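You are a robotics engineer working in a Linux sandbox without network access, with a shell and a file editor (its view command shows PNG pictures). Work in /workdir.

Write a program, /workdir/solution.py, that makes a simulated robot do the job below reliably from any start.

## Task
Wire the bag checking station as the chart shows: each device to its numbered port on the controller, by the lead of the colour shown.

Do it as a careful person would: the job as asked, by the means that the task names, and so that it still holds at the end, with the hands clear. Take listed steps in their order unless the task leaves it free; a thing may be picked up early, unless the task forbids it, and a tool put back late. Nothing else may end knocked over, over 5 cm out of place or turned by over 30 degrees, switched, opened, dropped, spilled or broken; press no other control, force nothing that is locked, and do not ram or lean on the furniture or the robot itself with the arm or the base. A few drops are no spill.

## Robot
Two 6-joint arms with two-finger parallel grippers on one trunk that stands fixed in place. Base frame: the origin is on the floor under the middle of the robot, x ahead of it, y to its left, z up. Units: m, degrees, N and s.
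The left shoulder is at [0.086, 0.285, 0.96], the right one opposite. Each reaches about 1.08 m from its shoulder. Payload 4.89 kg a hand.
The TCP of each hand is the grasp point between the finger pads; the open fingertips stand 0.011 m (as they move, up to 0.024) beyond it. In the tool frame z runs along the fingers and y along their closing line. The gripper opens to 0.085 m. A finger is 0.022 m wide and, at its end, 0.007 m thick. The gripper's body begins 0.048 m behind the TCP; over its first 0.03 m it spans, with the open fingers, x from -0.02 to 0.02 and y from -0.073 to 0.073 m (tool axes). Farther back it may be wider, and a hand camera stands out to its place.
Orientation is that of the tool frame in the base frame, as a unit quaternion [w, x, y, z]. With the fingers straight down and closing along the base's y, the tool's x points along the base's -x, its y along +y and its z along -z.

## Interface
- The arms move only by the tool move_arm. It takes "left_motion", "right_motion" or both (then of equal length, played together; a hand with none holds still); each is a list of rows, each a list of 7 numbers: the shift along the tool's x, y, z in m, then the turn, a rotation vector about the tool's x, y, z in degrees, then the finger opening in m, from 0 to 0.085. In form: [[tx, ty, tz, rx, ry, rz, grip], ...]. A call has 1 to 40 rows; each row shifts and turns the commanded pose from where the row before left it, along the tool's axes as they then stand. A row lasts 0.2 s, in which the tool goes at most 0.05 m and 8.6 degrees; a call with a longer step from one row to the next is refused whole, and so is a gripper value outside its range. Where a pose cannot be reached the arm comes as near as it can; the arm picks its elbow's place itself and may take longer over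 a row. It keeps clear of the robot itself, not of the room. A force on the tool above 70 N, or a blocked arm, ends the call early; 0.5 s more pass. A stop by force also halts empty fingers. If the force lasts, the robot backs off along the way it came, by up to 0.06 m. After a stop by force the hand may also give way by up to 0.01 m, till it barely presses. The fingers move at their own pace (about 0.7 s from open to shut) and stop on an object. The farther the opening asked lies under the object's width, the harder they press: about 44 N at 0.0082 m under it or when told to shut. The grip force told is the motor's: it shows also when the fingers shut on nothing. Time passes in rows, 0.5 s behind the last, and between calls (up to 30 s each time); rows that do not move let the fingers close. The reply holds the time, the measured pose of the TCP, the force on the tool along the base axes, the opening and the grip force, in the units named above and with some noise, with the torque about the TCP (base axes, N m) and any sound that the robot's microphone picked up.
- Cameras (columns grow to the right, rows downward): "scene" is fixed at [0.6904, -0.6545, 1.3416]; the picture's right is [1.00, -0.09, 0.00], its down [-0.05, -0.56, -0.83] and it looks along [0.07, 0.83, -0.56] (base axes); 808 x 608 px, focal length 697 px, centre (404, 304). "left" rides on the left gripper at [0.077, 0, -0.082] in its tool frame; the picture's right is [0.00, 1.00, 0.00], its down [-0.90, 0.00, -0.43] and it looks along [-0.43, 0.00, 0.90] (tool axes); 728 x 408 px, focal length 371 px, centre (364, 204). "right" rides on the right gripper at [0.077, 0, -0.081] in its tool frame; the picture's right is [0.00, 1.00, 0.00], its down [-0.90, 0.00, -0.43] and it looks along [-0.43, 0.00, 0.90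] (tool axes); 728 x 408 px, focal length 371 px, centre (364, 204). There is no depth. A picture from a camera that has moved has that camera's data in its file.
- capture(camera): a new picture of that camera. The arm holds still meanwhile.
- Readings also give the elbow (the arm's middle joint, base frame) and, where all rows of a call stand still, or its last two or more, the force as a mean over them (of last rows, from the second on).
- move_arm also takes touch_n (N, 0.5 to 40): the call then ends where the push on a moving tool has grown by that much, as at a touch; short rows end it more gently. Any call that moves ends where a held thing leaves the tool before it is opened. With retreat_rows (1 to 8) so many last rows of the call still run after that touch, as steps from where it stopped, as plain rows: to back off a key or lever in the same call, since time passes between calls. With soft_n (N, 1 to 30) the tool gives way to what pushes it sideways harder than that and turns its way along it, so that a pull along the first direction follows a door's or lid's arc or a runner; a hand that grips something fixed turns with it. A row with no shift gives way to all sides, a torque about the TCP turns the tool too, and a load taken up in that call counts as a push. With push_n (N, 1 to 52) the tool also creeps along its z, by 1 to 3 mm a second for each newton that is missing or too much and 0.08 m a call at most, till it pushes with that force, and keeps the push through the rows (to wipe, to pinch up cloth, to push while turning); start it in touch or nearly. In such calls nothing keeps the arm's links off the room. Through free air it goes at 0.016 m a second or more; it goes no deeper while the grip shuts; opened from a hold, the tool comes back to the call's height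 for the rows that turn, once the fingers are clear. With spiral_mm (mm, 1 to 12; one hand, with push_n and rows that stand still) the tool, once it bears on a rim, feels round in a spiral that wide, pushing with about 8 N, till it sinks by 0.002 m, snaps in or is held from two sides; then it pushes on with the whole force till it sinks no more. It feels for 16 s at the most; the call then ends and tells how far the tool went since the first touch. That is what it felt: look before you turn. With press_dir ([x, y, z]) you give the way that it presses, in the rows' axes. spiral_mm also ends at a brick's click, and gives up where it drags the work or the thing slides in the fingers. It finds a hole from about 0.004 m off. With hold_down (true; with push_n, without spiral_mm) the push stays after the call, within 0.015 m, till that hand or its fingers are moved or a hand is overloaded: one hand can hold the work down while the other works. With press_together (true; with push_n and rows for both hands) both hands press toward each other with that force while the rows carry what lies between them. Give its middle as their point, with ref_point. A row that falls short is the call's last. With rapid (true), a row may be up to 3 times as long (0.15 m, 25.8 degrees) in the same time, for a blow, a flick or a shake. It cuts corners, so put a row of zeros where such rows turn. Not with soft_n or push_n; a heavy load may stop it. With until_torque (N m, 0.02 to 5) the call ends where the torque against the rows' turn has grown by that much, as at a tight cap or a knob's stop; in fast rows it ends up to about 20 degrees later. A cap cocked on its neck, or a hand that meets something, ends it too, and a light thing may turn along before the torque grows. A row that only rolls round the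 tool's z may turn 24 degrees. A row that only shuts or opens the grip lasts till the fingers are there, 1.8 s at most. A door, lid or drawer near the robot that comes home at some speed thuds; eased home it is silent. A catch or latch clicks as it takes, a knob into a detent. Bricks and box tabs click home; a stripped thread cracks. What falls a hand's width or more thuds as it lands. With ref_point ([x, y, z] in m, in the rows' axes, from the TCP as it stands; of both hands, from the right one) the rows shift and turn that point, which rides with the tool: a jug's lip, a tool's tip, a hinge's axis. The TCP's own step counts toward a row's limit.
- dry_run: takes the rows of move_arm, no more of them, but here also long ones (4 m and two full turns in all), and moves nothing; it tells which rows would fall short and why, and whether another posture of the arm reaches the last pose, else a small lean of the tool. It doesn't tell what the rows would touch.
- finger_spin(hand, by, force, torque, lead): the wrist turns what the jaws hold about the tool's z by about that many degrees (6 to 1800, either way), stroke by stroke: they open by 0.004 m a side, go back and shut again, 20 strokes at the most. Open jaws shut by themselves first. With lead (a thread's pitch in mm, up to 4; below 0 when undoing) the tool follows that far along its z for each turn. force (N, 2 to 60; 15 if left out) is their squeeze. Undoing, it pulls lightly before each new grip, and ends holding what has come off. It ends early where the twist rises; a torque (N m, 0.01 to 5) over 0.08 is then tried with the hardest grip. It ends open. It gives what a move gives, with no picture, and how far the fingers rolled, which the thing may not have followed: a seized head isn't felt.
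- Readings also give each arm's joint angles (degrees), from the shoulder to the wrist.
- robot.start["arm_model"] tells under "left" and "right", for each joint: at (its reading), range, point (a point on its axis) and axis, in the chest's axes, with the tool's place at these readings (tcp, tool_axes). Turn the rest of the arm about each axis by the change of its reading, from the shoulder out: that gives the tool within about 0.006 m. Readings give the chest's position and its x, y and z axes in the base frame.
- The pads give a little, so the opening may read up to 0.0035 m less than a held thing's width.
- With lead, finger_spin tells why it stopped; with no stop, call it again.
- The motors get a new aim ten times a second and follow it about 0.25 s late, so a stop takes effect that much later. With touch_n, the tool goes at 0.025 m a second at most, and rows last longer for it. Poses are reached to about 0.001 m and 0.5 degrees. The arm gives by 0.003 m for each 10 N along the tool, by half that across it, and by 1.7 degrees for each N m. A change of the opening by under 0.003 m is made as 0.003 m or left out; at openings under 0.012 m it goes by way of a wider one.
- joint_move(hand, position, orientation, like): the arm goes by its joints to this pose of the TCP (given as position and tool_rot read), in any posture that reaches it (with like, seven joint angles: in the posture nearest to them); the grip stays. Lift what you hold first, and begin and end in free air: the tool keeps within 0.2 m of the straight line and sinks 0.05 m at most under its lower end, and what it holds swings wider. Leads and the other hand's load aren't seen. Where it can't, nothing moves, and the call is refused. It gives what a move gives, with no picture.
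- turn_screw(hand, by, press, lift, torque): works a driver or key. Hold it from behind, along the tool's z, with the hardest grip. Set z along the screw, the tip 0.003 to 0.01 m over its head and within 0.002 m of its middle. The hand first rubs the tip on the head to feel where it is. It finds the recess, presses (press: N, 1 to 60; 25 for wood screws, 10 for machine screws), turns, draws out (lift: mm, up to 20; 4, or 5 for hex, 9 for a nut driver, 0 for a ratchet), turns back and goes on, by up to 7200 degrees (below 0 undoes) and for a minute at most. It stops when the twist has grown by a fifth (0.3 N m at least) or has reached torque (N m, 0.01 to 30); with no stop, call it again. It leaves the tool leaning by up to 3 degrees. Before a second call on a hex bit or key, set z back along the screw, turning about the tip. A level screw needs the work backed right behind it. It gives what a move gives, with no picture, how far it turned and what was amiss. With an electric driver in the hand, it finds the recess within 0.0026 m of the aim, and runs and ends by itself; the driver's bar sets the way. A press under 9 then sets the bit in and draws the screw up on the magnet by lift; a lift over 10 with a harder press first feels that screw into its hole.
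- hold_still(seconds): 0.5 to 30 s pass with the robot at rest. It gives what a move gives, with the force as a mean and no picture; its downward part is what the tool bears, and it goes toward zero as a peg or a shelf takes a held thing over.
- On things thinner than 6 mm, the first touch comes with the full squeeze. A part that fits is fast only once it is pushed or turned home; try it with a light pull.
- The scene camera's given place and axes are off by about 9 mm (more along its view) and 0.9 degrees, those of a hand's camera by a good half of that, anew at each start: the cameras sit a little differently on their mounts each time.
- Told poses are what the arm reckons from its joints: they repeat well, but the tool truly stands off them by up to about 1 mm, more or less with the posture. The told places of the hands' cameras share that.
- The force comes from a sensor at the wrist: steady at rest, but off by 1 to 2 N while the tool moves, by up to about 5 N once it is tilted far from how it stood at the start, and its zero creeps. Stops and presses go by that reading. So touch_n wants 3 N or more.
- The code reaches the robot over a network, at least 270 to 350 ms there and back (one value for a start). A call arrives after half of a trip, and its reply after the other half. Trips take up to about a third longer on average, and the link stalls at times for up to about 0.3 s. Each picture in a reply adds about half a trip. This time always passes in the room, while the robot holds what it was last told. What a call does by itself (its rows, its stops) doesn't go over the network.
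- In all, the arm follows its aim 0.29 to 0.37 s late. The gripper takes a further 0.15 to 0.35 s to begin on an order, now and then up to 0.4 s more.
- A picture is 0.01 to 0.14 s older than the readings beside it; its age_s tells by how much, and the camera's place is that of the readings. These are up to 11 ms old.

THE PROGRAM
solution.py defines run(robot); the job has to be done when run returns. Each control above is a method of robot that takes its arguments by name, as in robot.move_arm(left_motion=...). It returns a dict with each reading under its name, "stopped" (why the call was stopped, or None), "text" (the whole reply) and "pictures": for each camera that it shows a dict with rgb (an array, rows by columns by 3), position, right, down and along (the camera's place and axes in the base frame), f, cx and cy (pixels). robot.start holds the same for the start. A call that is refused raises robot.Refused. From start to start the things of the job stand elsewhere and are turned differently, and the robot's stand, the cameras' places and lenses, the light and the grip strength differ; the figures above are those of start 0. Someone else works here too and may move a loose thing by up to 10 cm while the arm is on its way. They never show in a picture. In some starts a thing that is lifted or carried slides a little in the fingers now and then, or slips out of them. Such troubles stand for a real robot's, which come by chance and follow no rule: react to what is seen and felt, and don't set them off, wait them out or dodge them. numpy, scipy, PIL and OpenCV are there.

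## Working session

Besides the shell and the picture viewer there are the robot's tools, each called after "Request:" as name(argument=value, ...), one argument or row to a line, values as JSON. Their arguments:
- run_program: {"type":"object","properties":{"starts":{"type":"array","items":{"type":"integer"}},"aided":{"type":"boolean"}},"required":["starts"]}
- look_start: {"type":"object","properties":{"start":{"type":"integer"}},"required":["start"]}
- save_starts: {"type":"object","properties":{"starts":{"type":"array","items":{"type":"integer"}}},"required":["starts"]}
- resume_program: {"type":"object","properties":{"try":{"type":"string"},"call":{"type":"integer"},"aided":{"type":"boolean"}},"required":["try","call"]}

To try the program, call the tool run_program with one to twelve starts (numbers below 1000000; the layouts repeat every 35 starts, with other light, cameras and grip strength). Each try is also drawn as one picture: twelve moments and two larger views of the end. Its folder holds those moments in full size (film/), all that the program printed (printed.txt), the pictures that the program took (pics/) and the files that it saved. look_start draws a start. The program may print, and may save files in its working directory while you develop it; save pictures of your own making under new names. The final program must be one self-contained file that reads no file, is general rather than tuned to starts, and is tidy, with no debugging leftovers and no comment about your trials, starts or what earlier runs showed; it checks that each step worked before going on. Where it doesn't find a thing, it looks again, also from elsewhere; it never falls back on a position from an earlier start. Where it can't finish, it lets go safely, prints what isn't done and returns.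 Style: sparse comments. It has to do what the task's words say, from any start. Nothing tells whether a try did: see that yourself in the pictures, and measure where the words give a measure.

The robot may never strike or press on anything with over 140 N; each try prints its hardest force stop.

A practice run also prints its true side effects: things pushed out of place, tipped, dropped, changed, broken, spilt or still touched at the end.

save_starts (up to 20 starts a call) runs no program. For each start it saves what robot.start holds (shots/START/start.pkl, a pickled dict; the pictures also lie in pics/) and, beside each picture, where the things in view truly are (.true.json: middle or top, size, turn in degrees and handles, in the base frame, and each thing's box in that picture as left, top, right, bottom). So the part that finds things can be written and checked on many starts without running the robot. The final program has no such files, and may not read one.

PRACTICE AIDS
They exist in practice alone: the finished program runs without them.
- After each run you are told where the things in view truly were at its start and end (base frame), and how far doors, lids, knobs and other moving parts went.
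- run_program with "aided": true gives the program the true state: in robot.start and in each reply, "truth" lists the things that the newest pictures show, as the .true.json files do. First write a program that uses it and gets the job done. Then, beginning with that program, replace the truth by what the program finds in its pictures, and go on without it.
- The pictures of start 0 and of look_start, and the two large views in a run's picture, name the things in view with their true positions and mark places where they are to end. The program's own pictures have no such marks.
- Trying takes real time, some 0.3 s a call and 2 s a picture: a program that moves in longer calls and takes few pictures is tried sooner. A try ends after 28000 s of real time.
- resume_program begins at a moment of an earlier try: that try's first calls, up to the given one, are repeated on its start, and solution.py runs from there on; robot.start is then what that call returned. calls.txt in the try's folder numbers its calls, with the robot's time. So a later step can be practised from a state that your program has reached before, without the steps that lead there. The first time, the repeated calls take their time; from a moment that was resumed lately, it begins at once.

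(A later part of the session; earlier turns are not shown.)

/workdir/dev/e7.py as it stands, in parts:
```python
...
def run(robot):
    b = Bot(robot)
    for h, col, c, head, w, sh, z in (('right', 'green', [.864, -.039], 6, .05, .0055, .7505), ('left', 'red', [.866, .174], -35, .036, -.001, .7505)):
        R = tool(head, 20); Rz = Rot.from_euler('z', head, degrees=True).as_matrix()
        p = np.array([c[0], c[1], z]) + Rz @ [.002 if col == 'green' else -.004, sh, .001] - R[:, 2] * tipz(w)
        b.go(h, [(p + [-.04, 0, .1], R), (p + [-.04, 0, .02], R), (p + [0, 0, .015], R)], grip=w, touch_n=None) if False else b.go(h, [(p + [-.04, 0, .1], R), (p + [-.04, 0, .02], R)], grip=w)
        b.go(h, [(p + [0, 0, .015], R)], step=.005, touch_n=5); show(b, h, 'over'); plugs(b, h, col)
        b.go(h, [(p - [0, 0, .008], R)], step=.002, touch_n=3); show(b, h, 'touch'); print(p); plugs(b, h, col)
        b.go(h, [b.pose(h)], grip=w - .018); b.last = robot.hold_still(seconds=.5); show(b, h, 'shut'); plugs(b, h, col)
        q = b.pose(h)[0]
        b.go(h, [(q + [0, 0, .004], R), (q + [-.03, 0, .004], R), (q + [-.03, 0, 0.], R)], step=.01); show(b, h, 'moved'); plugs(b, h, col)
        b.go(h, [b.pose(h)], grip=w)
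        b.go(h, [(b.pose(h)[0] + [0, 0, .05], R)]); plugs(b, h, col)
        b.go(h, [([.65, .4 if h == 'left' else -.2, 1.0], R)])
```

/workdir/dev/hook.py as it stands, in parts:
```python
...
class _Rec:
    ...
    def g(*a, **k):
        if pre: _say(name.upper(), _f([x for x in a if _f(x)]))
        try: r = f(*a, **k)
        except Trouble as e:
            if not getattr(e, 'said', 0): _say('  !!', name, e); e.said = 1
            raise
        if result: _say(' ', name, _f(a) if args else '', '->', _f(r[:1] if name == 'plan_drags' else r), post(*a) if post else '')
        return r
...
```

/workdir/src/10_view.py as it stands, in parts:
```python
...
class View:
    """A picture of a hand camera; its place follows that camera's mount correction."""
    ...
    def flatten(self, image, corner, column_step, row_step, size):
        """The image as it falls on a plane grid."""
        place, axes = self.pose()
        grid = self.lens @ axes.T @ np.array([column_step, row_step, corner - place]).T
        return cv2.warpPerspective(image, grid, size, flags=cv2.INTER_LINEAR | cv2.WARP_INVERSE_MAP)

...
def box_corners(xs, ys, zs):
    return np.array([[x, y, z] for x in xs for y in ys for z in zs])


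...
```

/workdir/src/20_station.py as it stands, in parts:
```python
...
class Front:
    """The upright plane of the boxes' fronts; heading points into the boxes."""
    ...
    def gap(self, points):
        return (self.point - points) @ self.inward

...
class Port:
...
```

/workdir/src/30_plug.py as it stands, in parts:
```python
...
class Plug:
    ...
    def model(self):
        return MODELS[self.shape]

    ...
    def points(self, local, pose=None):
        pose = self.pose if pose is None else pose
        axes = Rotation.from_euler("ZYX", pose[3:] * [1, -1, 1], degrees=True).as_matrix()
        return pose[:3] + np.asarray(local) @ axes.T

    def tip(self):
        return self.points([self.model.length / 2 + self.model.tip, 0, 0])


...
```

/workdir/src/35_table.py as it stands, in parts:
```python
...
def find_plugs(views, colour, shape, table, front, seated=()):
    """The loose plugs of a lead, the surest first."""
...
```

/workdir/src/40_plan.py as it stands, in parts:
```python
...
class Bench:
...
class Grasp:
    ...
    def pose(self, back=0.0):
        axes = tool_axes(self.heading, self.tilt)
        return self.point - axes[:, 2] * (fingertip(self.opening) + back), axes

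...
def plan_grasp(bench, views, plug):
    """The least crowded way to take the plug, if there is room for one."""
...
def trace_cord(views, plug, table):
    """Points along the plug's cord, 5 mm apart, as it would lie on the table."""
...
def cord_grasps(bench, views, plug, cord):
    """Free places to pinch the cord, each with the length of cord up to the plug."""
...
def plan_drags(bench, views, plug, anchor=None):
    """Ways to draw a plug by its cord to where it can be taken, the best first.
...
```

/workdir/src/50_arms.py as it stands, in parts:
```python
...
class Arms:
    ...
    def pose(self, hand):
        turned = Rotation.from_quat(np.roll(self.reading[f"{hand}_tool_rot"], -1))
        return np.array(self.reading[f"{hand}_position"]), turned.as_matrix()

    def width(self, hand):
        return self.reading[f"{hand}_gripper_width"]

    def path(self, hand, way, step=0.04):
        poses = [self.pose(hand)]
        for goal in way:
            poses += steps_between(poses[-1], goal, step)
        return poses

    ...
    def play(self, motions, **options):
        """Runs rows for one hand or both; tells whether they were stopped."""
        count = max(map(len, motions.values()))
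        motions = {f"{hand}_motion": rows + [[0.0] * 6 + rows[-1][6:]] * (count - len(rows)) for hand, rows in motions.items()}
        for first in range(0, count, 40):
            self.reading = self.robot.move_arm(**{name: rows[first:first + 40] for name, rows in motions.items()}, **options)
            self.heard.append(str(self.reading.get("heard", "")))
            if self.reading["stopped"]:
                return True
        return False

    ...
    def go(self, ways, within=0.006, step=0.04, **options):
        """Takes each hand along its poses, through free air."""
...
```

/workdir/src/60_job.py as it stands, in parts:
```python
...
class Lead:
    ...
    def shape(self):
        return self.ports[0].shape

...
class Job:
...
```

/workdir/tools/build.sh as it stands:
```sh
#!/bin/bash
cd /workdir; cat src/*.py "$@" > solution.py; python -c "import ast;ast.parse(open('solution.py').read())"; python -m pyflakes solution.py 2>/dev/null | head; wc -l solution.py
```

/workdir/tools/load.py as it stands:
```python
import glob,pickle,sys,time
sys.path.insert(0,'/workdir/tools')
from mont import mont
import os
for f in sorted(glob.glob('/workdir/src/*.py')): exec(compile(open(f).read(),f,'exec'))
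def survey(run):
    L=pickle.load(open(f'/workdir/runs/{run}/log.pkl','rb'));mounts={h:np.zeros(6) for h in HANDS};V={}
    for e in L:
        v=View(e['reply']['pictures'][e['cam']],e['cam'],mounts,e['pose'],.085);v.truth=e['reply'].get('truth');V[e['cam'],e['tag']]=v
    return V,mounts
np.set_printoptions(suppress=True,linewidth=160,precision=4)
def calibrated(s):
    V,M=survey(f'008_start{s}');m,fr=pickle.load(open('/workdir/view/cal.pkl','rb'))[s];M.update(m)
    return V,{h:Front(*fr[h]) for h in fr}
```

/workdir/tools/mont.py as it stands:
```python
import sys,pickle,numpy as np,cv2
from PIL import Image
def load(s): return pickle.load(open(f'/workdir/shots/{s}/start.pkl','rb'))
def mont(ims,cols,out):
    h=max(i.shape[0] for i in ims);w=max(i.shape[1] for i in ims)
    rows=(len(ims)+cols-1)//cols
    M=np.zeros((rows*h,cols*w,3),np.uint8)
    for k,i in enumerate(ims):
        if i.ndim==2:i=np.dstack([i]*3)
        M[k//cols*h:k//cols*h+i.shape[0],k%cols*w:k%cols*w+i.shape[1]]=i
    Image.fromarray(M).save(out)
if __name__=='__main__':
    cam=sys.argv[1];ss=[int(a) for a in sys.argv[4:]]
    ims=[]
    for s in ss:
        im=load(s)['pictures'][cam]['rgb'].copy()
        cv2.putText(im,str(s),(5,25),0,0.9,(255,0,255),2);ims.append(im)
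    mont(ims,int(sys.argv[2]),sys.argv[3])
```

Request:
run_program(
  starts=[1,6,9],
  aided=true,
)

```text
start 1: the program ran to its end; ended at 661 s after 286 calls; force stops 0; side effects: none; picture: runs/011_start1/film.png
truly, at the start (base frame, m): blue lead middle [0.627, 0.333, 0.743]; blue plug middle [0.634, 0.196, 0.747], turned -167.0 degrees; blue plug middle [0.681, 0.207, 0.747], turned -167.0 degrees; yellow lead middle [0.671, -0.067, 0.743]; yellow plug middle [0.662, 0.098, 0.747], turned -5.0 degrees; yellow plug middle [0.709, 0.094, 0.747], turned -5.0 degrees; red lead middle [0.717, 0.294, 0.743]; red plug middle [0.758, 0.134, 0.747], turned -157.0 degrees; red plug middle [0.803, 0.153, 0.747], turned -157.0 degrees; green lead middle [0.849, -0.069, 0.743]; green plug middle [0.806, 0.057, 0.747], turned 16.0 degrees; green plug middle [0.852, 0.07, 0.747], turned 16.0 degrees
truly, at the end (base frame, m): blue lead middle [0.741, 0.25, 0.76]; blue plug middle [0.872, 0.185, 0.779], turned -90.0 degrees; blue plug middle [0.872, 0.315, 0.778], turned -90.0 degrees; yellow lead middle [0.668, -0.193, 0.749]; yellow plug middle [0.71, 0.002, 0.747], turned -33.0 degrees; yellow plug middle [0.871, -0.235, 0.778], turned -90.0 degrees; red lead middle [0.745, 0.282, 0.76]; red plug middle [0.87, 0.086, 0.777], turned -93.0 degrees; red plug middle [0.87, 0.455, 0.778], turned -89.0 degrees; green lead middle [0.849, -0.069, 0.743]; green plug middle [0.806, 0.057, 0.747], turned 16.0 degrees; green plug middle [0.852, 0.07, 0.747], turned 16.0 degrees; cracked wheel middle [0.771, -0.64, 0.824], turned -90.0 degrees
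green lead: no way to free the plug was found
green lead: no way to free the plug was found
green lead: no way to free the plug was found
green lead: no way to free the plug was found
green lead: no way to free the plug was found
green lead: no way to free the plug was found
yellow lead: the plug did not click in
yellow lead: the plug did not click in
Not done: the yellow lead
Not done: the green lead

start 6: the program ran to its end; ended at 711 s after 330 calls; force stops 0; side effects: none; picture: runs/011_start6/film.png
truly, at the start (base frame, m): blue lead middle [0.776, 0.292, 0.743]; blue plug middle [0.696, 0.18, 0.747], turned 154.0 degrees; blue plug middle [0.739, 0.159, 0.747], turned 154.0 degrees; yellow lead middle [0.598, -0.078, 0.731]; yellow plug middle [0.656, 0.075, 0.747], turned -33.0 degrees; yellow plug middle [0.698, 0.049, 0.747], turned -32.0 degrees; red lead middle [0.86, 0.343, 0.743]; red plug middle [0.827, 0.202, 0.747], turned 144.0 degrees; red plug middle [0.866, 0.174, 0.747], turned 145.0 degrees; green lead middle [0.849, -0.176, 0.743]; green plug middle [0.816, -0.045, 0.747], turned 6.0 degrees; green plug middle [0.864, -0.039, 0.747], turned 6.0 degrees
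truly, at the end (base frame, m): blue lead middle [0.741, 0.251, 0.759]; blue plug middle [0.872, 0.185, 0.778], turned -90.0 degrees; blue plug middle [0.872, 0.315, 0.778], turned -90.0 degrees; yellow lead middle [0.74, -0.05, 0.755]; yellow plug middle [0.87, 0.135, 0.779], turned -90.0 degrees; yellow plug middle [0.871, -0.235, 0.778], turned -91.0 degrees; red lead middle [0.86, 0.344, 0.743]; red plug middle [0.827, 0.203, 0.747], turned 147.0 degrees; red plug middle [0.866, 0.174, 0.747], turned 145.0 degrees; green lead middle [0.849, -0.176, 0.743]; green plug middle [0.816, -0.045, 0.747], turned 6.0 degrees; green plug middle [0.864, -0.039, 0.747], turned 6.0 degrees; cracked wheel middle [0.771, -0.64, 0.824], turned -90.0 degrees; new wheel middle [0.905, -0.415, 0.752], turned -90.0 degrees
red lead: no way to free the plug was found
red lead: no way to free the plug was found
red lead: no way to free the plug was found
red lead: no way to free the plug was found
red lead: no way to free the plug was found
red lead: no way to free the plug was found
blue lead: the hand has no room for its way
blue lead: the hand has no room for its way
blue lead: the plug did not click in
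green lead: no way to free the plug was found
green lead: no way to free the plug was found
green lead: no way to free the plug was found
green lead: no way to free the plug was found
green lead: no way to free the plug was found
green lead: no way to free the plug was found
yellow lead: the hand has no room for its way
yellow lead: the plug did not click in
Not done: the red lead
Not done: the green lead

start 9: the program ran to its end; ended at 524 s after 250 calls; force stops 0; side effects: none; picture: runs/011_start9/film.png
truly, at the start (base frame, m): blue lead middle [0.682, 0.39, 0.743]; blue plug middle [0.691, 0.253, 0.747], turned -166.0 degrees; blue plug middle [0.738, 0.265, 0.747], turned -166.0 degrees; yellow lead middle [0.663, -0.071, 0.743]; yellow plug middle [0.637, 0.092, 0.747], turned 1.0 degrees; yellow plug middle [0.685, 0.093, 0.747], turned 1.0 degrees; red lead middle [0.827, 0.35, 0.743]; red plug middle [0.808, 0.186, 0.747], turned -178.0 degrees; red plug middle [0.856, 0.187, 0.747], turned -178.0 degrees; green lead middle [0.832, -0.139, 0.743]; green plug middle [0.764, -0.023, 0.747], turned 24.0 degrees; green plug middle [0.808, -0.003, 0.747], turned 24.0 degrees
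truly, at the end (base frame, m): blue lead middle [0.741, 0.251, 0.759]; blue plug middle [0.872, 0.185, 0.779], turned -90.0 degrees; blue plug middle [0.872, 0.315, 0.778], turned -90.0 degrees; yellow lead middle [0.74, -0.051, 0.756]; yellow plug middle [0.871, 0.135, 0.778], turned -89.0 degrees; yellow plug middle [0.871, -0.235, 0.778], turned -90.0 degrees; red lead middle [0.828, 0.352, 0.743]; red plug middle [0.812, 0.19, 0.747], turned -178.0 degrees; red plug middle [0.856, 0.187, 0.747], turned -178.0 degrees; green lead middle [0.832, -0.139, 0.743]; green plug middle [0.764, -0.023, 0.747], turned 24.0 degrees; green plug middle [0.808, -0.003, 0.747], turned 24.0 degrees; cracked wheel middle [0.771, -0.64, 0.824], turned -90.0 degrees
red lead: no way to free the plug was found
red lead: no way to free the plug was found
red lead: no way to free the plug was found
red lead: no way to free the plug was found
red lead: no way to free the plug was found
red lead: no way to free the plug was found
blue lead: the hand has no room for its way
blue lead: the plug did not click in
green lead: no way to free the plug was found
green lead: no way to free the plug was found
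green lead: no way to free the plug was found
green lead: no way to free the plug was found
green lead: no way to free the plug was found
green lead: no way to free the plug was found
Not done: the red lead
Not done: the green lead
```

```bash
cd /workdir; cut -c1-190 runs/011_start6/trace.txt | awk '/STEP red|STEP green/{n++; skip=(n!=1&&n!=7)} /STEP (blue|yellow)/{skip=0} !skip' | head -120
```

```text
 30   feel  -> True [0.7344 0.104  0.7632] F[-0.1, 0.2, 0.9]
 31   touch_table  -> None 0.7393986111281213
 38   feel  -> True [ 0.7366 -0.0245  0.7643] F[0.5, 0.7, 1.0]
 39   touch_table  -> None 0.7405240791870127
 39 STEP red
 44   find_plugs  -> r(0.8259,0.2018,0.7464 h-127 p2 r-0 f0.95) r(0.8647,0.1740,0.7464 h-125 p1 r-0 f0.95) 
 44   plan_grasp  -> None 
 44   plan_drags  ->  
 44   !! step no way to free the plug was found
 44 LET_GO left
 64 STEP blue
 68   find_plugs  -> b(0.6960,0.1816,0.7464 h-115 p1 r2 f0.97) b(0.7392,0.1609,0.7464 h-115 p1 r3 f0.95) 
 68   plan_grasp  -> G(0.740,0.163 h-115 t20 w0.032 c0) 
 68 PICK left b(0.7392,0.1609,0.7464 h-115 p1 r3 f0.95) G(0.740,0.163 h-115 t20 w0.032 c0)
 70   look_again  -> b(0.7389,0.1612,0.7463 h-115 p-1 r0 f1.00) 
 70   plan_grasp  -> G(0.740,0.163 h-115 t20 w0.032 c0) 
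 72   feel  -> True [0.7439 0.1701 0.7654] F[1.6, 0.1, -0.1]
 72   come_down  -> True 0.0000 
 74   grip left 0.0000 -> None 0.0161
 74 CARRY left b(0.7392,0.1609,0.7464 h-115 p1 r3 f0.95) [-0.0027, -0.0, 0.0225] P(0.3149,0.7769)
 75 INSERT left b(0.7392,0.1609,0.7464 h-115 p1 r3 f0.95) [-0.0027, -0.0, 0.0225] P(0.3149,0.7769)
 76   fit_held  -> b(0.8427,0.3156,0.7754 h-0 p1 r0 f0.96) 
 76   sight_port  -> [0.8843, 0.3149, 0.7769] 
 80   feel  -> True [0.8502 0.3151 0.798 ] F[-0.6, -1.5, -0.7]
 81   play {'push_n': 28, 'spiral_mm': 4} [0.8648 0.3146 0.7983] [-2.0, -0.7, -0.1] snap d): it sank and bears again, or is held from two sides; the comm
 82   grip left 0.0281 -> None 0.0279
 83 STEP blue
 87   find_plugs  -> b(0.7019,0.2022,0.7464 h-68 p2 r-1 f0.88) 
 87   plan_grasp  -> G(0.701,0.204 h-68 t20 w0.032 c0) 
 87 PICK left b(0.7019,0.2022,0.7464 h-68 p2 r-1 f0.88) G(0.701,0.204 h-68 t20 w0.032 c0)
 89   look_again  -> b(0.7018,0.2021,0.7463 h-68 p-1 r-0 f1.00) 
 89   plan_grasp  -> G(0.701,0.204 h-68 t20 w0.032 c0) 
 93   feel  -> True [0.699  0.2106 0.7655] F[1.6, -0.7, 0.6]
 93   come_down  -> True 0.0001 
 95   grip left 0.0000 -> None 0.0161
 95 CARRY left b(0.7019,0.2022,0.7464 h-68 p2 r-1 f0.88) [-0.0023, 0.0, 0.0222] P(0.1848,0.7772)
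 96 INSERT left b(0.7019,0.2022,0.7464 h-68 p2 r-1 f0.88) [-0.0023, 0.0, 0.0222] P(0.1848,0.7772)
 97   fit_held  -> b(0.8416,0.1843,0.7758 h-0 p1 r0 f0.96) 
 97   sight_port  -> [0.8841, 0.1848, 0.7772] 
101   feel  -> True [0.8516 0.1853 0.7982] F[-0.6, -1.2, -0.4]
102   play {'push_n': 28, 'spiral_mm': 4} [0.862  0.1845 0.7994] [-2.4, -0.4, 0.3] None d): it sank and bears again, or is held from two sides; the comm
104   fit_held  -> b(0.8396,0.1845,0.7766 h0 p-3 r0 f0.95) 
104   sight_port  -> [0.8841, 0.1848, 0.7772] 
106   feel  -> True [0.8546 0.1848 0.7987] F[-0.4, -0.7, 0.2]
107   play {'push_n': 28, 'spiral_mm': 4} [0.8652 0.1844 0.7997] [-1.8, -0.6, -0.4] None d): it sank and bears again, or is held from two sides; the comm
109   fit_held  -> b(0.8391,0.1840,0.7771 h0 p-5 r0 f0.96) 
109   sight_port  -> [0.8841, 0.1848, 0.7772] 
109   !! insert the hand has no room for its way
109 LET_GO left
111   feel  -> False [0.7745 0.1843 0.7686] F[0.2, -0.4, 0.4]
112   grip left 0.0281 -> None 0.0279
113 STEP blue
117   find_plugs  -> b(0.7828,0.1827,0.7464 h-38 p-2 r-2 f0.93) 
117   plan_grasp  -> G(0.781,0.184 h-38 t20 w0.032 c0) 
117 PICK left b(0.7828,0.1827,0.7464 h-38 p-2 r-2 f0.93) G(0.781,0.184 h-38 t20 w0.032 c0)
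119   look_again  -> b(0.7829,0.1826,0.7462 h-37 p-1 r0 f1.00) 
119   plan_grasp  -> G(0.780,0.183 h-37 t20 w0.024 c12) 
123   feel  -> True [0.7752 0.1868 0.7659] F[1.0, -0.6, 0.7]
123   come_down  -> True -0.0000 
125   grip left 0.0000 -> None 0.0161
125 CARRY left b(0.7828,0.1827,0.7464 h-38 p-2 r-2 f0.93) [-0.0021, 0.0, 0.0227] P(0.1848,0.7772)
126 INSERT left b(0.7828,0.1827,0.7464 h-38 p-2 r-2 f0.93) [-0.0021, 0.0, 0.0227] P(0.1848,0.7772)
127   fit_held  -> b(0.8424,0.1845,0.7754 h-0 p1 r0 f0.95) 
127   sight_port  -> [0.8841, 0.1848, 0.7772] 
131   feel  -> True [0.8504 0.185  0.7986] F[-0.5, -0.4, -0.3]
132   play {'push_n': 28, 'spiral_mm': 4} [0.8613 0.1846 0.8   ] [-2.1, 0.3, 0.2] None d): it sank and bears again, or is held from two sides; the comm
134   fit_held  -> b(0.8403,0.1839,0.7760 h1 p-3 r0 f0.95) 
134   sight_port  -> [0.8841, 0.1848, 0.7772] 
137   feel  -> True [0.8538 0.1851 0.7993] F[-0.6, -1.0, -0.1]
138   play {'push_n': 28, 'spiral_mm': 4} [0.8639 0.1847 0.8006] [-2.1, -1.1, -0.6] None d): it sank and bears again, or is held from two sides; the comm
140   fit_held  -> b(0.8397,0.1847,0.7775 h0 p-5 r0 f0.95) 
140   sight_port  -> [0.8841, 0.1848, 0.7772] 
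140   !! insert the hand has no room for its way
140 LET_GO left
142   feel  -> False [0.7743 0.1848 0.7687] F[-0.3, 0.1, 1.5]
143   grip left 0.0281 -> None 0.0279
144 STEP blue
148   find_plugs  -> b(0.7822,0.1831,0.7464 h-39 p-2 r-2 f0.93) 
148   plan_grasp  -> G(0.781,0.184 h-39 t20 w0.032 c0) 
148 PICK left b(0.7822,0.1831,0.7464 h-39 p-2 r-2 f0.93) G(0.781,0.184 h-39 t20 w0.032 c0)
150   look_again  -> b(0.7827,0.1826,0.7462 h-37 p-1 r0 f1.00) 
150   plan_grasp  -> G(0.780,0.183 h-37 t20 w0.024 c7) 
154   feel  -> True [0.7744 0.1874 0.7657] F[0.8, -0.9, 1.1]
154   come_down  -> True -0.0002 
156   grip left 0.0000 -> None 0.0161
156 CARRY left b(0.7822,0.1831,0.7464 h-39 p-2 r-2 f0.93) [-0.002, 0.0, 0.0229] P(0.1848,0.7772)
157 INSERT left b(0.7822,0.1831,0.7464 h-39 p-2 r-2 f0.93) [-0.002, 0.0, 0.0229] P(0.1848,0.7772)
158   fit_held  -> b(0.8416,0.1846,0.7754 h-0 p1 r0 f0.95) 
158   sight_port  -> [0.8841, 0.1848, 0.7772] 
162   feel  -> True [0.8516 0.1851 0.7986] F[-0.6, -0.5, -0.2]
163   play {'push_n': 28, 'spiral_mm': 4} [0.8615 0.185  0.7999] [-2.5, 0.0, -0.6] None d): it sank and bears again, or is held from two sides; the comm
165   fit_held  -> b(0.8403,0.1847,0.7758 h-0 p-3 r0 f0.96) 
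165   sight_port  -> [0.8841, 0.1848, 0.7772] 
169   feel  -> True [0.855  0.1847 0.7991] F[-0.8, -0.2, 0.5]
170   play {'push_n': 28, 'spiral_mm': 4} [0.8604 0.1843 0.7985] [-6.8, 7.8, -0.7] None 
172   fit_held  -> b(0.8415,0.1802,0.7768 h-0 p0 r0 f0.96) 
172   sight_port  -> [0.8841, 0.1848, 0.7772] 
174   feel  -> True [0.8525 0.1854 0.7988] F[0.1, -0.7, 0.1]
175   play {'push_n': 28, 'spiral_mm': 4} [0.8655 0.1848 0.8002] [-2.5, 0.1, -0.6] None d): it sank and bears again, or is held from two sides; the comm
176   !! insert the plug did not click in
176 LET_GO left
178   feel  -> True [0.7737 0.1846 0.7684] F[0.2, 0.0, 0.5]
179   grip left 0.0281 -> None 0.0279
180 STEP blue
184   find_plugs  -> b(0.7821,0.1830,0.7464 h-38 p-2 r-2 f0.94) 
184   plan_grasp  -> G(0.781,0.184 h-38 t20 w0.032 c0) 
184 PICK left b(0.7821,0.1830,0.7464 h-38 p-2 r-2 f0.94) G(0.781,0.184 h-38 t20 w0.032 c0)
186   look_again  -> b(0.7822,0.1829,0.7462 h-37 p-1 r0 f1.00) 
186   plan_grasp  -> G(0.780,0.183 h-37 t20 w0.024 c10) 
188   feel  -> True [0.774  0.1876 0.7661] F[1.0, -0.8, 0.4]
188   come_down  -> True 0.0002 
190   grip left 0.0000 -> None 0.0161
190 CARRY left b(0.7821,0.1830,0.7464 h-38 p-2 r-2 f0.94) [-0.002, 0.0, 0.0227] P(0.1848,0.7772)
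191 INSERT left b(0.7821,0.1830,0.7464 h-38 p-2 r-2 f0.94) [-0.002, 0.0, 0.0227] P(0.1848,0.7772)
192   fit_held  -> b(0.8419,0.1846,0.7757 h-0 p1 r0 f0.96) 
192   sight_port  -> [0.8841, 0.1848, 0.7772] 
195   feel  -> True [0.8516 0.1851 0.7986] F[-0.5, -0.4, -0.3]
196   play {'push_n': 28, 'spiral_mm': 4} [0.8659 0.1848 0.799 ] [-2.1, 1.0, 1.9] snap d): it sank and bears again, or is held from two sides; the comm
197   grip left 0.0281 -> None 0.0279
198 STEP green
```

View /workdir/runs/011_start1/film.png

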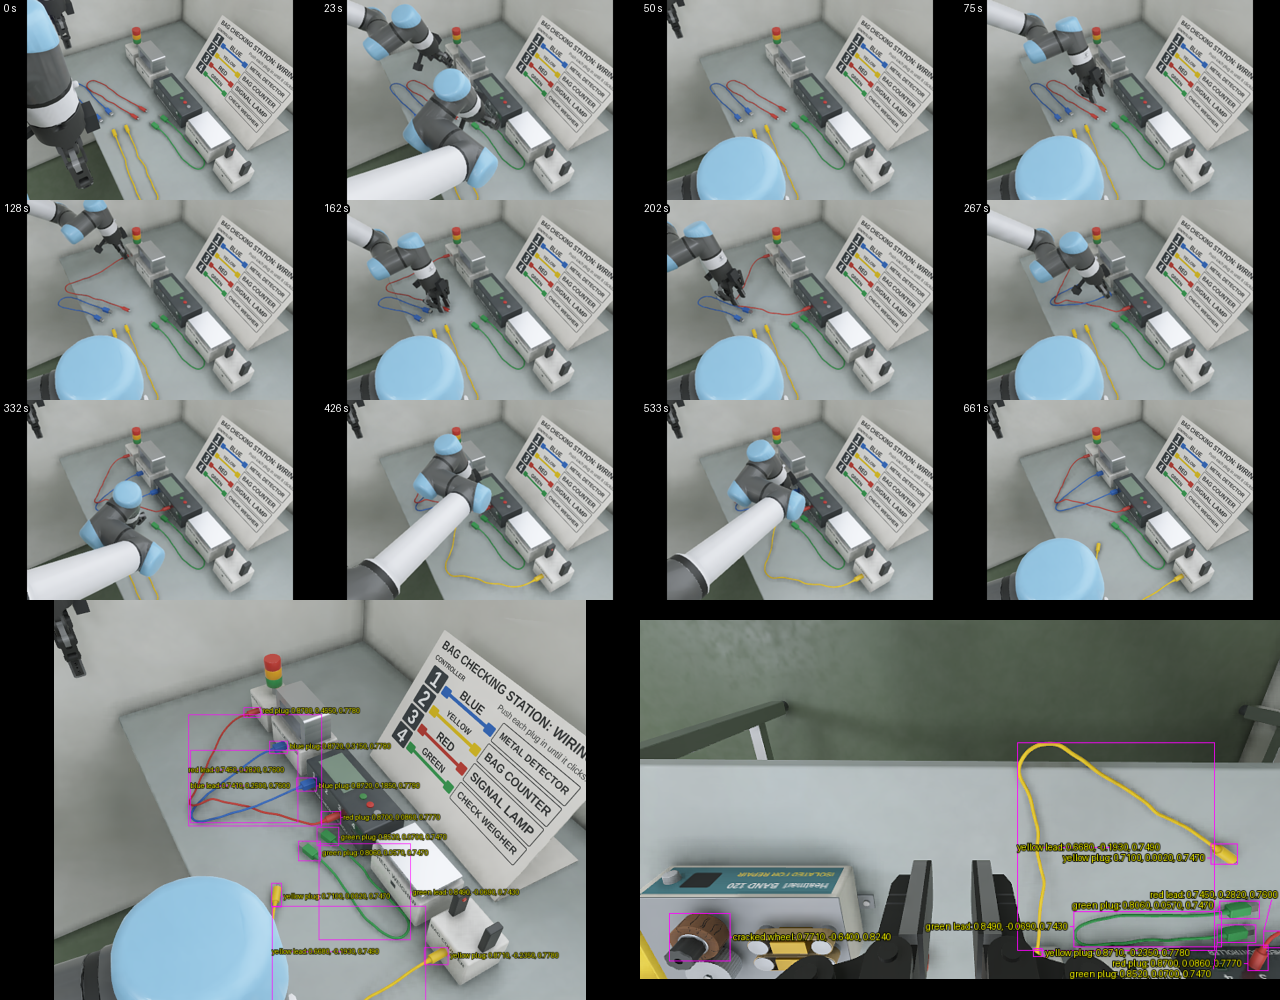

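```bash
cd /workdir; grep -A3 "feel  -> True \[0.8[45]" runs/011_start1/trace.txt runs/011_start9/trace.txt | grep -E "feel|play" | cut -c6-125; cat > dev/e8.py <<'E'
def run(robot):
    a = Arms(robot); h = 'left'; a.openings[h] = 0.
    for k in range(13):
        p, R = a.pose(h)
        a.play({h: [list(map(float, np.r_[np.array([.0015, 0, 0]) @ R, 0, 0, 0, 0]))] + [[0.] * 7] * 2})
        print(k, a.pose(h)[0], a.reading[h + '_wrist_force'], a.heard[-1])
        if a.heard[-1] or a.reading[h + '_wrist_force'][0] < -42: break
E
tools/build.sh dev/e8.py
```

```text
011_start1/trace.txt: 58   feel  -> True [0.8517 0.4554 0.7979] F[-1.5, -2.1, -0.4]
011_start1/trace.txt- 59   play {'push_n': 28, 'spiral_mm': 4} [0.8558 0.4535 0.796 ] [-6.6, 8.9, -7.1] None 
011_start1/trace.txt: 66   feel  -> True [0.8525 0.4546 0.7987] F[-0.6, -1.3, -0.2]
011_start1/trace.txt- 67   play {'push_n': 28, 'spiral_mm': 4} [0.8655 0.4546 0.8004] [-2.9, -0.1, 1.4] snap d): it sank
011_start1/trace.txt: 86   feel  -> True [0.8536 0.0854 0.7994] F[-1.3, -1.1, -0.8]
011_start1/trace.txt- 87   play {'push_n': 28, 'spiral_mm': 4} [0.8656 0.0848 0.7998] [-2.6, -0.1, 2.4] snap d): it sank
011_start1/trace.txt:105   feel  -> True [0.8483 0.315  0.7971] F[-1.4, -1.3, -0.1]
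011_start1/trace.txt-106   play {'push_n': 28, 'spiral_mm': 4} [0.8613 0.3145 0.7996] [-3.6, -0.5, 2.4] snap d): it sank
011_start1/trace.txt:124   feel  -> True [0.8499 0.1847 0.7983] F[-0.6, -0.2, 1.2]
011_start1/trace.txt-125   play {'push_n': 28, 'spiral_mm': 4} [0.8627 0.1846 0.8012] [-2.9, 0.3, 1.5] snap d): it sank 
011_start1/trace.txt:190   feel  -> True [0.8537 0.1355 0.7991] F[-0.5, -1.1, 0.0]
011_start1/trace.txt-191   play {'push_n': 28, 'spiral_mm': 4} [0.8587 0.1353 0.8004] [-14.1, 0.7, 1.3] None 
011_start1/trace.txt:198   feel  -> True [0.8538 0.1354 0.7999] F[-0.7, -0.5, -0.2]
011_start1/trace.txt-199   play {'push_n': 28, 'spiral_mm': 4} [0.8587 0.1354 0.8002] [-0.5, -0.9, -8.2] None 
011_start1/trace.txt:203   feel  -> True [0.8538 0.136  0.8003] F[-0.7, -0.2, -0.2]
011_start1/trace.txt-204   play {'push_n': 28, 'spiral_mm': 4} [0.8575 0.1363 0.8007] [-13.8, -0.6, 0.8] None 
011_start1/trace.txt:239   feel  -> True [0.8537 0.135  0.7989] F[-0.7, -0.4, 1.4]
011_start1/trace.txt-240   play {'push_n': 28, 'spiral_mm': 4} [0.8581 0.135  0.7998] [-9.0, 1.6, 0.6] None 
011_start1/trace.txt:246   feel  -> True [0.854  0.1354 0.7997] F[-0.8, -0.2, -0.1]
011_start1/trace.txt-247   play {'push_n': 28, 'spiral_mm': 4} [0.8566 0.135  0.8003] [-5.3, 4.0, 0.7] None 
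011_start9/trace.txt: 78   feel  -> True [0.8506 0.3152 0.7987] F[-0.3, -0.8, -0.6]
011_start9/trace.txt- 79   play {'push_n': 28, 'spiral_mm': 4} [0.8601 0.3143 0.8001] [-1.9, 0.3, -0.4] None d): it sank
011_start9/trace.txt: 85   feel  -> True [0.8542 0.3147 0.8002] F[-0.9, 0.0, 0.3]
011_start9/trace.txt- 86   play {'push_n': 28, 'spiral_mm': 4} [0.862  0.3148 0.8015] [-3.1, 2.0, 0.0] None d): it sank 
011_start9/trace.txt:110   feel  -> True [0.8536 0.3153 0.8019] F[-1.0, -0.4, 0.5]
011_start9/trace.txt-111   play {'push_n': 28, 'spiral_mm': 4} [0.8675 0.3146 0.8045] [-5.0, 0.4, 2.9] snap d): it sank 
011_start9/trace.txt:129   feel  -> True [0.8517 0.1849 0.7984] F[-0.3, 0.6, -0.4]
011_start9/trace.txt-130   play {'push_n': 28, 'spiral_mm': 4} [0.8627 0.1848 0.7994] [-1.5, 0.0, -0.5] None d): it sank
011_start9/trace.txt:136   feel  -> True [0.854  0.1851 0.7993] F[-0.7, -1.4, -0.8]
011_start9/trace.txt-137   play {'push_n': 28, 'spiral_mm': 4} [0.8633 0.1844 0.801 ] [-2.5, -0.7, 2.1] None d): it sank
011_start9/trace.txt:141   feel  -> True [0.8572 0.185  0.7989] F[-0.9, 0.2, 0.0]
011_start9/trace.txt-142   play {'push_n': 28, 'spiral_mm': 4} [0.8661 0.1845 0.7998] [-2.6, 0.5, 1.4] None d): it sank 
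011_start9/trace.txt:177   feel  -> True [0.8512 0.185  0.7984] F[-0.3, -1.4, -0.8]
011_start9/trace.txt-178   play {'push_n': 28, 'spiral_mm': 4} [0.8628 0.1844 0.7996] [-2.9, 0.1, 1.3] snap d): it sank 
011_start9/trace.txt:237   feel  -> True [0.8558 0.135  0.7982] F[-1.9, -1.2, 0.1]
011_start9/trace.txt-238   play {'push_n': 28, 'spiral_mm': 4} [0.8601 0.1351 0.7989] [-15.1, -0.4, 2.7] None 
011_start9/trace.txt:245   feel  -> True [0.8566 0.1353 0.7981] F[-1.7, -0.8, 0.6]
011_start9/trace.txt-246   play {'push_n': 28, 'spiral_mm': 4} [0.8646 0.1348 0.7983] [-9.3, 1.2, 0.5] snap 
1354 solution.py
```

Request:
resume_program(
  try="011_start6",
  call=101,
)

```text
start 6: the program ran to its end; ended at 187 s after 9 calls; force stops 0; side effects: check blue lead a is still touched; picture: runs/012_start6/film.png
truly, at the start (base frame, m): blue lead middle [0.776, 0.292, 0.743]; blue plug middle [0.696, 0.18, 0.747], turned 154.0 degrees; blue plug middle [0.739, 0.159, 0.747], turned 154.0 degrees; yellow lead middle [0.598, -0.078, 0.731]; yellow plug middle [0.656, 0.075, 0.747], turned -33.0 degrees; yellow plug middle [0.698, 0.049, 0.747], turned -32.0 degrees; red lead middle [0.86, 0.343, 0.743]; red plug middle [0.827, 0.202, 0.747], turned 144.0 degrees; red plug middle [0.866, 0.174, 0.747], turned 145.0 degrees; green lead middle [0.849, -0.176, 0.743]; green plug middle [0.816, -0.045, 0.747], turned 6.0 degrees; green plug middle [0.864, -0.039, 0.747], turned 6.0 degrees
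truly, at the end (base frame, m): blue lead middle [0.741, 0.252, 0.76]; blue plug middle [0.872, 0.185, 0.779], turned -90.0 degrees; blue plug middle [0.872, 0.315, 0.778], turned -90.0 degrees; yellow lead middle [0.598, -0.078, 0.731]; yellow plug middle [0.656, 0.075, 0.747], turned -33.0 degrees; yellow plug middle [0.698, 0.049, 0.747], turned -32.0 degrees; red lead middle [0.86, 0.344, 0.743]; red plug middle [0.827, 0.203, 0.747], turned 147.0 degrees; red plug middle [0.866, 0.174, 0.747], turned 145.0 degrees; green lead middle [0.849, -0.176, 0.743]; green plug middle [0.816, -0.045, 0.747], turned 6.0 degrees; green plug middle [0.864, -0.039, 0.747], turned 6.0 degrees; wiring chart middle [1.142, 0.004, 0.873], turned -94.0 degrees; cracked wheel middle [0.771, -0.64, 0.824], turned -90.0 degrees; new wheel middle [0.905, -0.415, 0.752], turned -90.0 degrees
0 [0.8513 0.1851 0.7983] [-2.8, -0.5, -1.2] 
1 [0.8523 0.1854 0.7981] [-5.6, -0.9, 0.5] 
2 [0.8546 0.1853 0.7983] [-3.4, -1.0, 0.1] 
3 [0.8553 0.1853 0.7984] [-7.7, -0.6, 0.7] 
4 [0.8556 0.1852 0.7984] [-9.3, -0.3, 1.0] 
5 [0.8563 0.1853 0.7983] [-13.7, -1.0, 1.2] 
6 [0.8568 0.1852 0.7983] [-16.5, -0.7, 1.7] 
7 [0.8575 0.185  0.7986] [-19.4, 0.0, 2.6] 
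8 [0.8613 0.1848 0.7982] [-11.7, 0.0, 1.1] snap
```

```bash
cd /workdir; cat > dev/e8.py <<'E'
def run(robot):
    a = Arms(robot); h = 'right'; a.openings[h] = 0.
    p0, R = a.pose(h); p0 = p0 - [.004, 0, 0]
    for dy, dz in ((0, 0), (1.5, 0), (2.5, 0), (-1.5, 0), (-2.5, 0), (0, 1.5), (0, 2.5), (0, -1.5), (0, -2.5), (0, 4), (0, 0.01)):
        a.go({h: [(a.pose(h)[0] - [.006, 0, 0], R), (p0 + np.array([0, dy, dz]) / 1e3, R)]}, within=.0004)
        out = f'{dy},{dz} {((a.pose(h)[0] - p0) * 1e3).round(1)}'
        for k in range(10 if dz == .01 else 4):
            a.play({h: [list(map(float, np.r_[np.array([.0015 if k else .003, 0, 0]) @ R, 0, 0, 0, 0]))] + [[0.] * 7] * 2})
            F = a.reading[h + '_wrist_force']
            out += f' | {(a.pose(h)[0][0] - p0[0]) * 1e3:.1f} {F[0]:.0f},{F[1]:.0f},{F[2]:.0f} {a.heard[-1]}'
            if a.heard[-1]: return print(out)
        print(out)
E
tools/build.sh dev/e8.py; sed -n '/^18[3-9]/p' runs/011_start1/trace.txt | cut -c1-150
```

```text
1359 solution.py
184   grip right 0.0000 -> None 0.0137
184 CARRY right y(0.6572,0.0493,0.7466 h69 p-1 r0 f0.95) [-0.0016, 0.0, 0.0226] P(0.1356,0.7758)
185 INSERT right y(0.6572,0.0493,0.7466 h69 p-1 r0 f0.95) [-0.0016, 0.0, 0.0226] P(0.1356,0.7758)
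186   fit_held  -> y(0.8465,0.1351,0.7732 h0 p2 r0 f0.97) 
186   sight_port  -> [0.8836, 0.1356, 0.7758] 
```

Request:
resume_program(
  try="011_start1",
  call=190,
)

```text
start 1: the program ran to its end; ended at 528 s after 81 calls; force stops 0; side effects: check yellow lead a is still touched; picture: runs/013_start1/film.png
truly, at the start (base frame, m): blue lead middle [0.627, 0.333, 0.743]; blue plug middle [0.634, 0.196, 0.747], turned -167.0 degrees; blue plug middle [0.681, 0.207, 0.747], turned -167.0 degrees; yellow lead middle [0.671, -0.067, 0.743]; yellow plug middle [0.662, 0.098, 0.747], turned -5.0 degrees; yellow plug middle [0.709, 0.094, 0.747], turned -5.0 degrees; red lead middle [0.717, 0.294, 0.743]; red plug middle [0.758, 0.134, 0.747], turned -157.0 degrees; red plug middle [0.803, 0.153, 0.747], turned -157.0 degrees; green lead middle [0.849, -0.069, 0.743]; green plug middle [0.806, 0.057, 0.747], turned 16.0 degrees; green plug middle [0.852, 0.07, 0.747], turned 16.0 degrees
truly, at the end (base frame, m): blue lead middle [0.741, 0.25, 0.76]; blue plug middle [0.872, 0.185, 0.779], turned -90.0 degrees; blue plug middle [0.872, 0.315, 0.778], turned -90.0 degrees; yellow lead middle [0.739, -0.05, 0.757]; yellow plug middle [0.87, 0.135, 0.779], turned -90.0 degrees; yellow plug middle [0.871, -0.235, 0.778], turned -90.0 degrees; red lead middle [0.745, 0.283, 0.76]; red plug middle [0.87, 0.086, 0.778], turned -93.0 degrees; red plug middle [0.87, 0.455, 0.778], turned -89.0 degrees; green lead middle [0.849, -0.069, 0.743]; green plug middle [0.806, 0.057, 0.747], turned 16.0 degrees; green plug middle [0.852, 0.07, 0.747], turned 16.0 degrees; wiring chart middle [1.135, 0.014, 0.873], turned -92.0 degrees
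0,0 [ 0.  -1.   0.9] | 2.9 -1,0,-1  | 4.6 -2,1,-1  | 5.2 -3,2,-1  | 5.8 -5,1,-1 
1.5,0 [-0.3  1.   0.3] | 2.0 -0,0,-0  | 3.4 -1,-1,-1  | 4.9 -4,-2,-0  | 5.8 -5,-2,1 
2.5,0 [0.  2.4 0. ] | 3.3 -1,1,-0  | 4.2 -2,-0,-0  | 5.4 -6,-4,-1  | 5.9 -7,-4,1 
-1.5,0 [-0.1 -1.6  0.1] | 2.9 -1,0,-1  | 4.0 -1,0,-1  | 5.1 -2,4,-1  | 6.1 -6,2,0 
-2.5,0 [ 0.3 -2.5  0.5] | 2.8 -0,0,-0  | 4.3 -3,1,-1  | 4.7 -2,5,-2  | 5.2 -5,4,-1 
0,1.5 [0.2 0.4 2. ] | 3.3 -0,1,-1  | 4.4 -2,1,-1  | 5.5 -3,-0,-2  | 6.0 -6,-0,-2 
0,2.5 [ 0.3 -0.1  1.8] | 2.6 -1,0,-0  | 3.8 -1,1,-1  | 5.3 -4,1,-1  | 6.1 -5,-0,-1 
0,-1.5 [ 0.1  0.4 -1.9] | 3.3 -0,0,-0  | 4.3 -1,0,0  | 5.7 -4,-2,2  | 6.4 -6,-1,3 
0,-2.5 [-0.1  0.1 -2.3] | 2.8 -1,0,-1  | 4.1 -4,-1,1  | 4.7 -7,-1,2  | 4.8 -8,-1,2 
0,4 [0.2 0.5 4.3] | 2.8 -1,0,-1  | 3.7 -4,1,0  | 3.9 -8,-1,0  | 3.9 -11,-1,2 
0,0.01 [0.4 0.3 0.6] | 2.5 -1,1,-0  | 4.6 -2,1,-0  | 5.3 -3,2,-0  | 6.4 -4,1,-0  | 6.7 -8,-0,0  | 8.1 -9,0,2  | 8.6 -12,-2,1  | 9.3 -15,-3,3  | 12.3 -10,-0,2 snap
```

```bash
cd /workdir; cat >> tools/load.py <<'E'

from PIL import Image
SH={'red':'round','yellow':'round','green':'square','blue':'square'}
class Run:
    def __init__(s,run):
        s.dir=f'/workdir/runs/{run}';s.log=pickle.load(open(s.dir+'/log.pkl','rb'));s.i=0;s.start=s.log[0][2];s.Refused=RuntimeError
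        s.files={int(os.path.basename(f)[:3]):f for f in glob.glob(s.dir+'/pics/*.png') if not os.path.basename(f).startswith('000')}
        caps=[i for i,e in enumerate(s.log) if e[0]=='capture'];s.files=dict(zip(caps,[s.files[k] for k in sorted(s.files)]))
    def reply(s,i):
        name,kw,r=s.log[i];r=dict(r)
        if name=='capture': r['pictures']={kw['camera']:dict(r['pictures'][kw['camera']],rgb=np.array(Image.open(s.files[i]).convert('RGB')))}
        return r
    def __getattr__(s,name):
        if name not in ('move_arm','capture','dry_run','hold_still','joint_move'): raise AttributeError(name)
        def call(**kw):
            s.i+=1;assert s.log[s.i][0]==name,(s.i,name,s.log[s.i][0]);return s.reply(s.i)
        return call
    def setup(s):
        f=s.dir+'/state.pkl'
        if not os.path.exists(f):
            j=Job(s);j.survey()
            pickle.dump((j.arms.mounts,{h:(b.front.point,b.front.heading,b.table) for h,b in j.benches.items()},[(p.place,p.shape,p.on_controller) for p in j.ports]),open(f,'wb'))
        s.mounts,B,P=pickle.load(open(f,'rb'));s.ports=[Port(*p) for p in P];s.benches={h:Bench(Front(*b[:2]),b[2],s.ports) for h,b in B.items()};return s
    def view(s,i):
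        h=s.log[i][1]['camera'];r=next(e[2] for e in s.log[i::-1] if h+'_position' in e[2] and e[0]!='dry_run')
        v=View(s.reply(i)['pictures'][h],h,s.mounts,(np.array(r[h+'_position']),Rotation.from_quat(np.roll(r[h+'_tool_rot'],-1)).as_matrix()),r[h+'_gripper_width']);v.truth=s.log[i][2].get('truth');v.n=i;return v
    def before(s,i,n=2): return [s.view(k) for k in [k for k in s.files if k<=i][-n:]]
def top(v,z=.742):
    return np.ascontiguousarray(v.flatten(v.rgb,np.array([.92,.65,z]),np.array([0,-.001,0]),np.array([-.001,0,0]),(1050,360)))
def px(p): p=np.asarray(p);return np.stack([(.65-p[...,1])*1e3,(.92-p[...,0])*1e3],-1).round().astype(np.int32)
def dplug(im,p,c): cv2.polylines(im,[cv2.convexHull(px(p.points(p.model.body)))],True,c,1);cv2.line(im,tuple(px(p.place)),tuple(px(p.tip())),c,1)
def dgrasp(im,g,c):
    R=g.pose()[1]
    for s in (-1,1): cv2.polylines(im,[cv2.convexHull(px(g.point+box_corners((-.011,.011),(s*g.opening/2,s*(g.opening/2+.007)),(0,))@R.T))],True,c,1)
def crop(im,h): return im[:,:680] if h=='left' else im[:,370:]
def label(im,t): im=np.ascontiguousarray(im);cv2.putText(im,t,(5,im.shape[0]-8),0,.55,(255,0,255),2);return im
E
cat > tools/t_plan.py <<'E'
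exec(open('/workdir/tools/load.py').read())
ims=[]
for a in sys.argv[1:]:
    run,n,col=a.split(':');R=Run(run).setup();vs=R.before(int(n));h=vs[0].hand;b=R.benches[h];t0=time.time()
    im=top(vs[0])
    p=min(find_plugs(vs,col,SH[col],b.table,b.front),key=lambda p:b.front.gap(p.place))
    dplug(im,p,(255,255,255));g=plan_grasp(b,vs,p)
    if g: dgrasp(im,g,(0,0,0) if g.crowding<=20 else (255,0,255))
    c=trace_cord(vs,p,b.table);cv2.polylines(im,[px(c)],False,(0,255,255),1)
    C=list(cord_grasps(b,vs,p,c))
    D=plan_drags(b,vs,p)
    print(a,g and g.crowding,len(c),len(D),[(round(l,3),int(g.crowding),round(g.heading),round(g.tilt)) for g,l in C[:12]],round(time.time()-t0,1))
    if D: pin,lift,end,land=D[0];dgrasp(im,pin,(255,255,0));dgrasp(im,end,(255,128,0));dplug(im,land,(255,128,0));cv2.line(im,tuple(px(pin.point)),tuple(px(end.point)),(255,128,0),1)
    ims+=[label(crop(im,h),a),crop(top(vs[1]),h)]
mont(ims,2,'/workdir/view/a.png')
E
grep -m1 -A1 "STEP green" runs/011_start*/trace.txt | grep find| cut -c1-60; grep -m1 -A1 "STEP red" runs/011_start*/trace.txt | grep find | cut -c1-60
```

```text
runs/011_start1/trace.txt-132   find_plugs  -> g(0.8510,0.06
runs/011_start6/trace.txt-203   find_plugs  -> g(0.8176,-0.0
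runs/011_start9/trace.txt-185   find_plugs  -> g(0.8099,-0.0
runs/011_start1/trace.txt- 44   find_plugs  -> r(0.8035,0.15
runs/011_start6/trace.txt- 44   find_plugs  -> r(0.8259,0.20
runs/011_start9/trace.txt- 44   find_plugs  -> r(0.8070,0.18
```

```bash
cd /workdir; python tools/t_plan.py 011_start1:132:green 011_start6:203:green 011_start9:185:green 011_start6:44:red 011_start9:44:red
```

```text
011_start1:132:green None 18 0 [] 0.3
011_start6:203:green None 1 0 [] 0.3
011_start9:185:green None 7 0 [] 0.3
011_start6:44:red None 7 0 [] 0.2
011_start9:44:red None 6 0 [] 0.2
```

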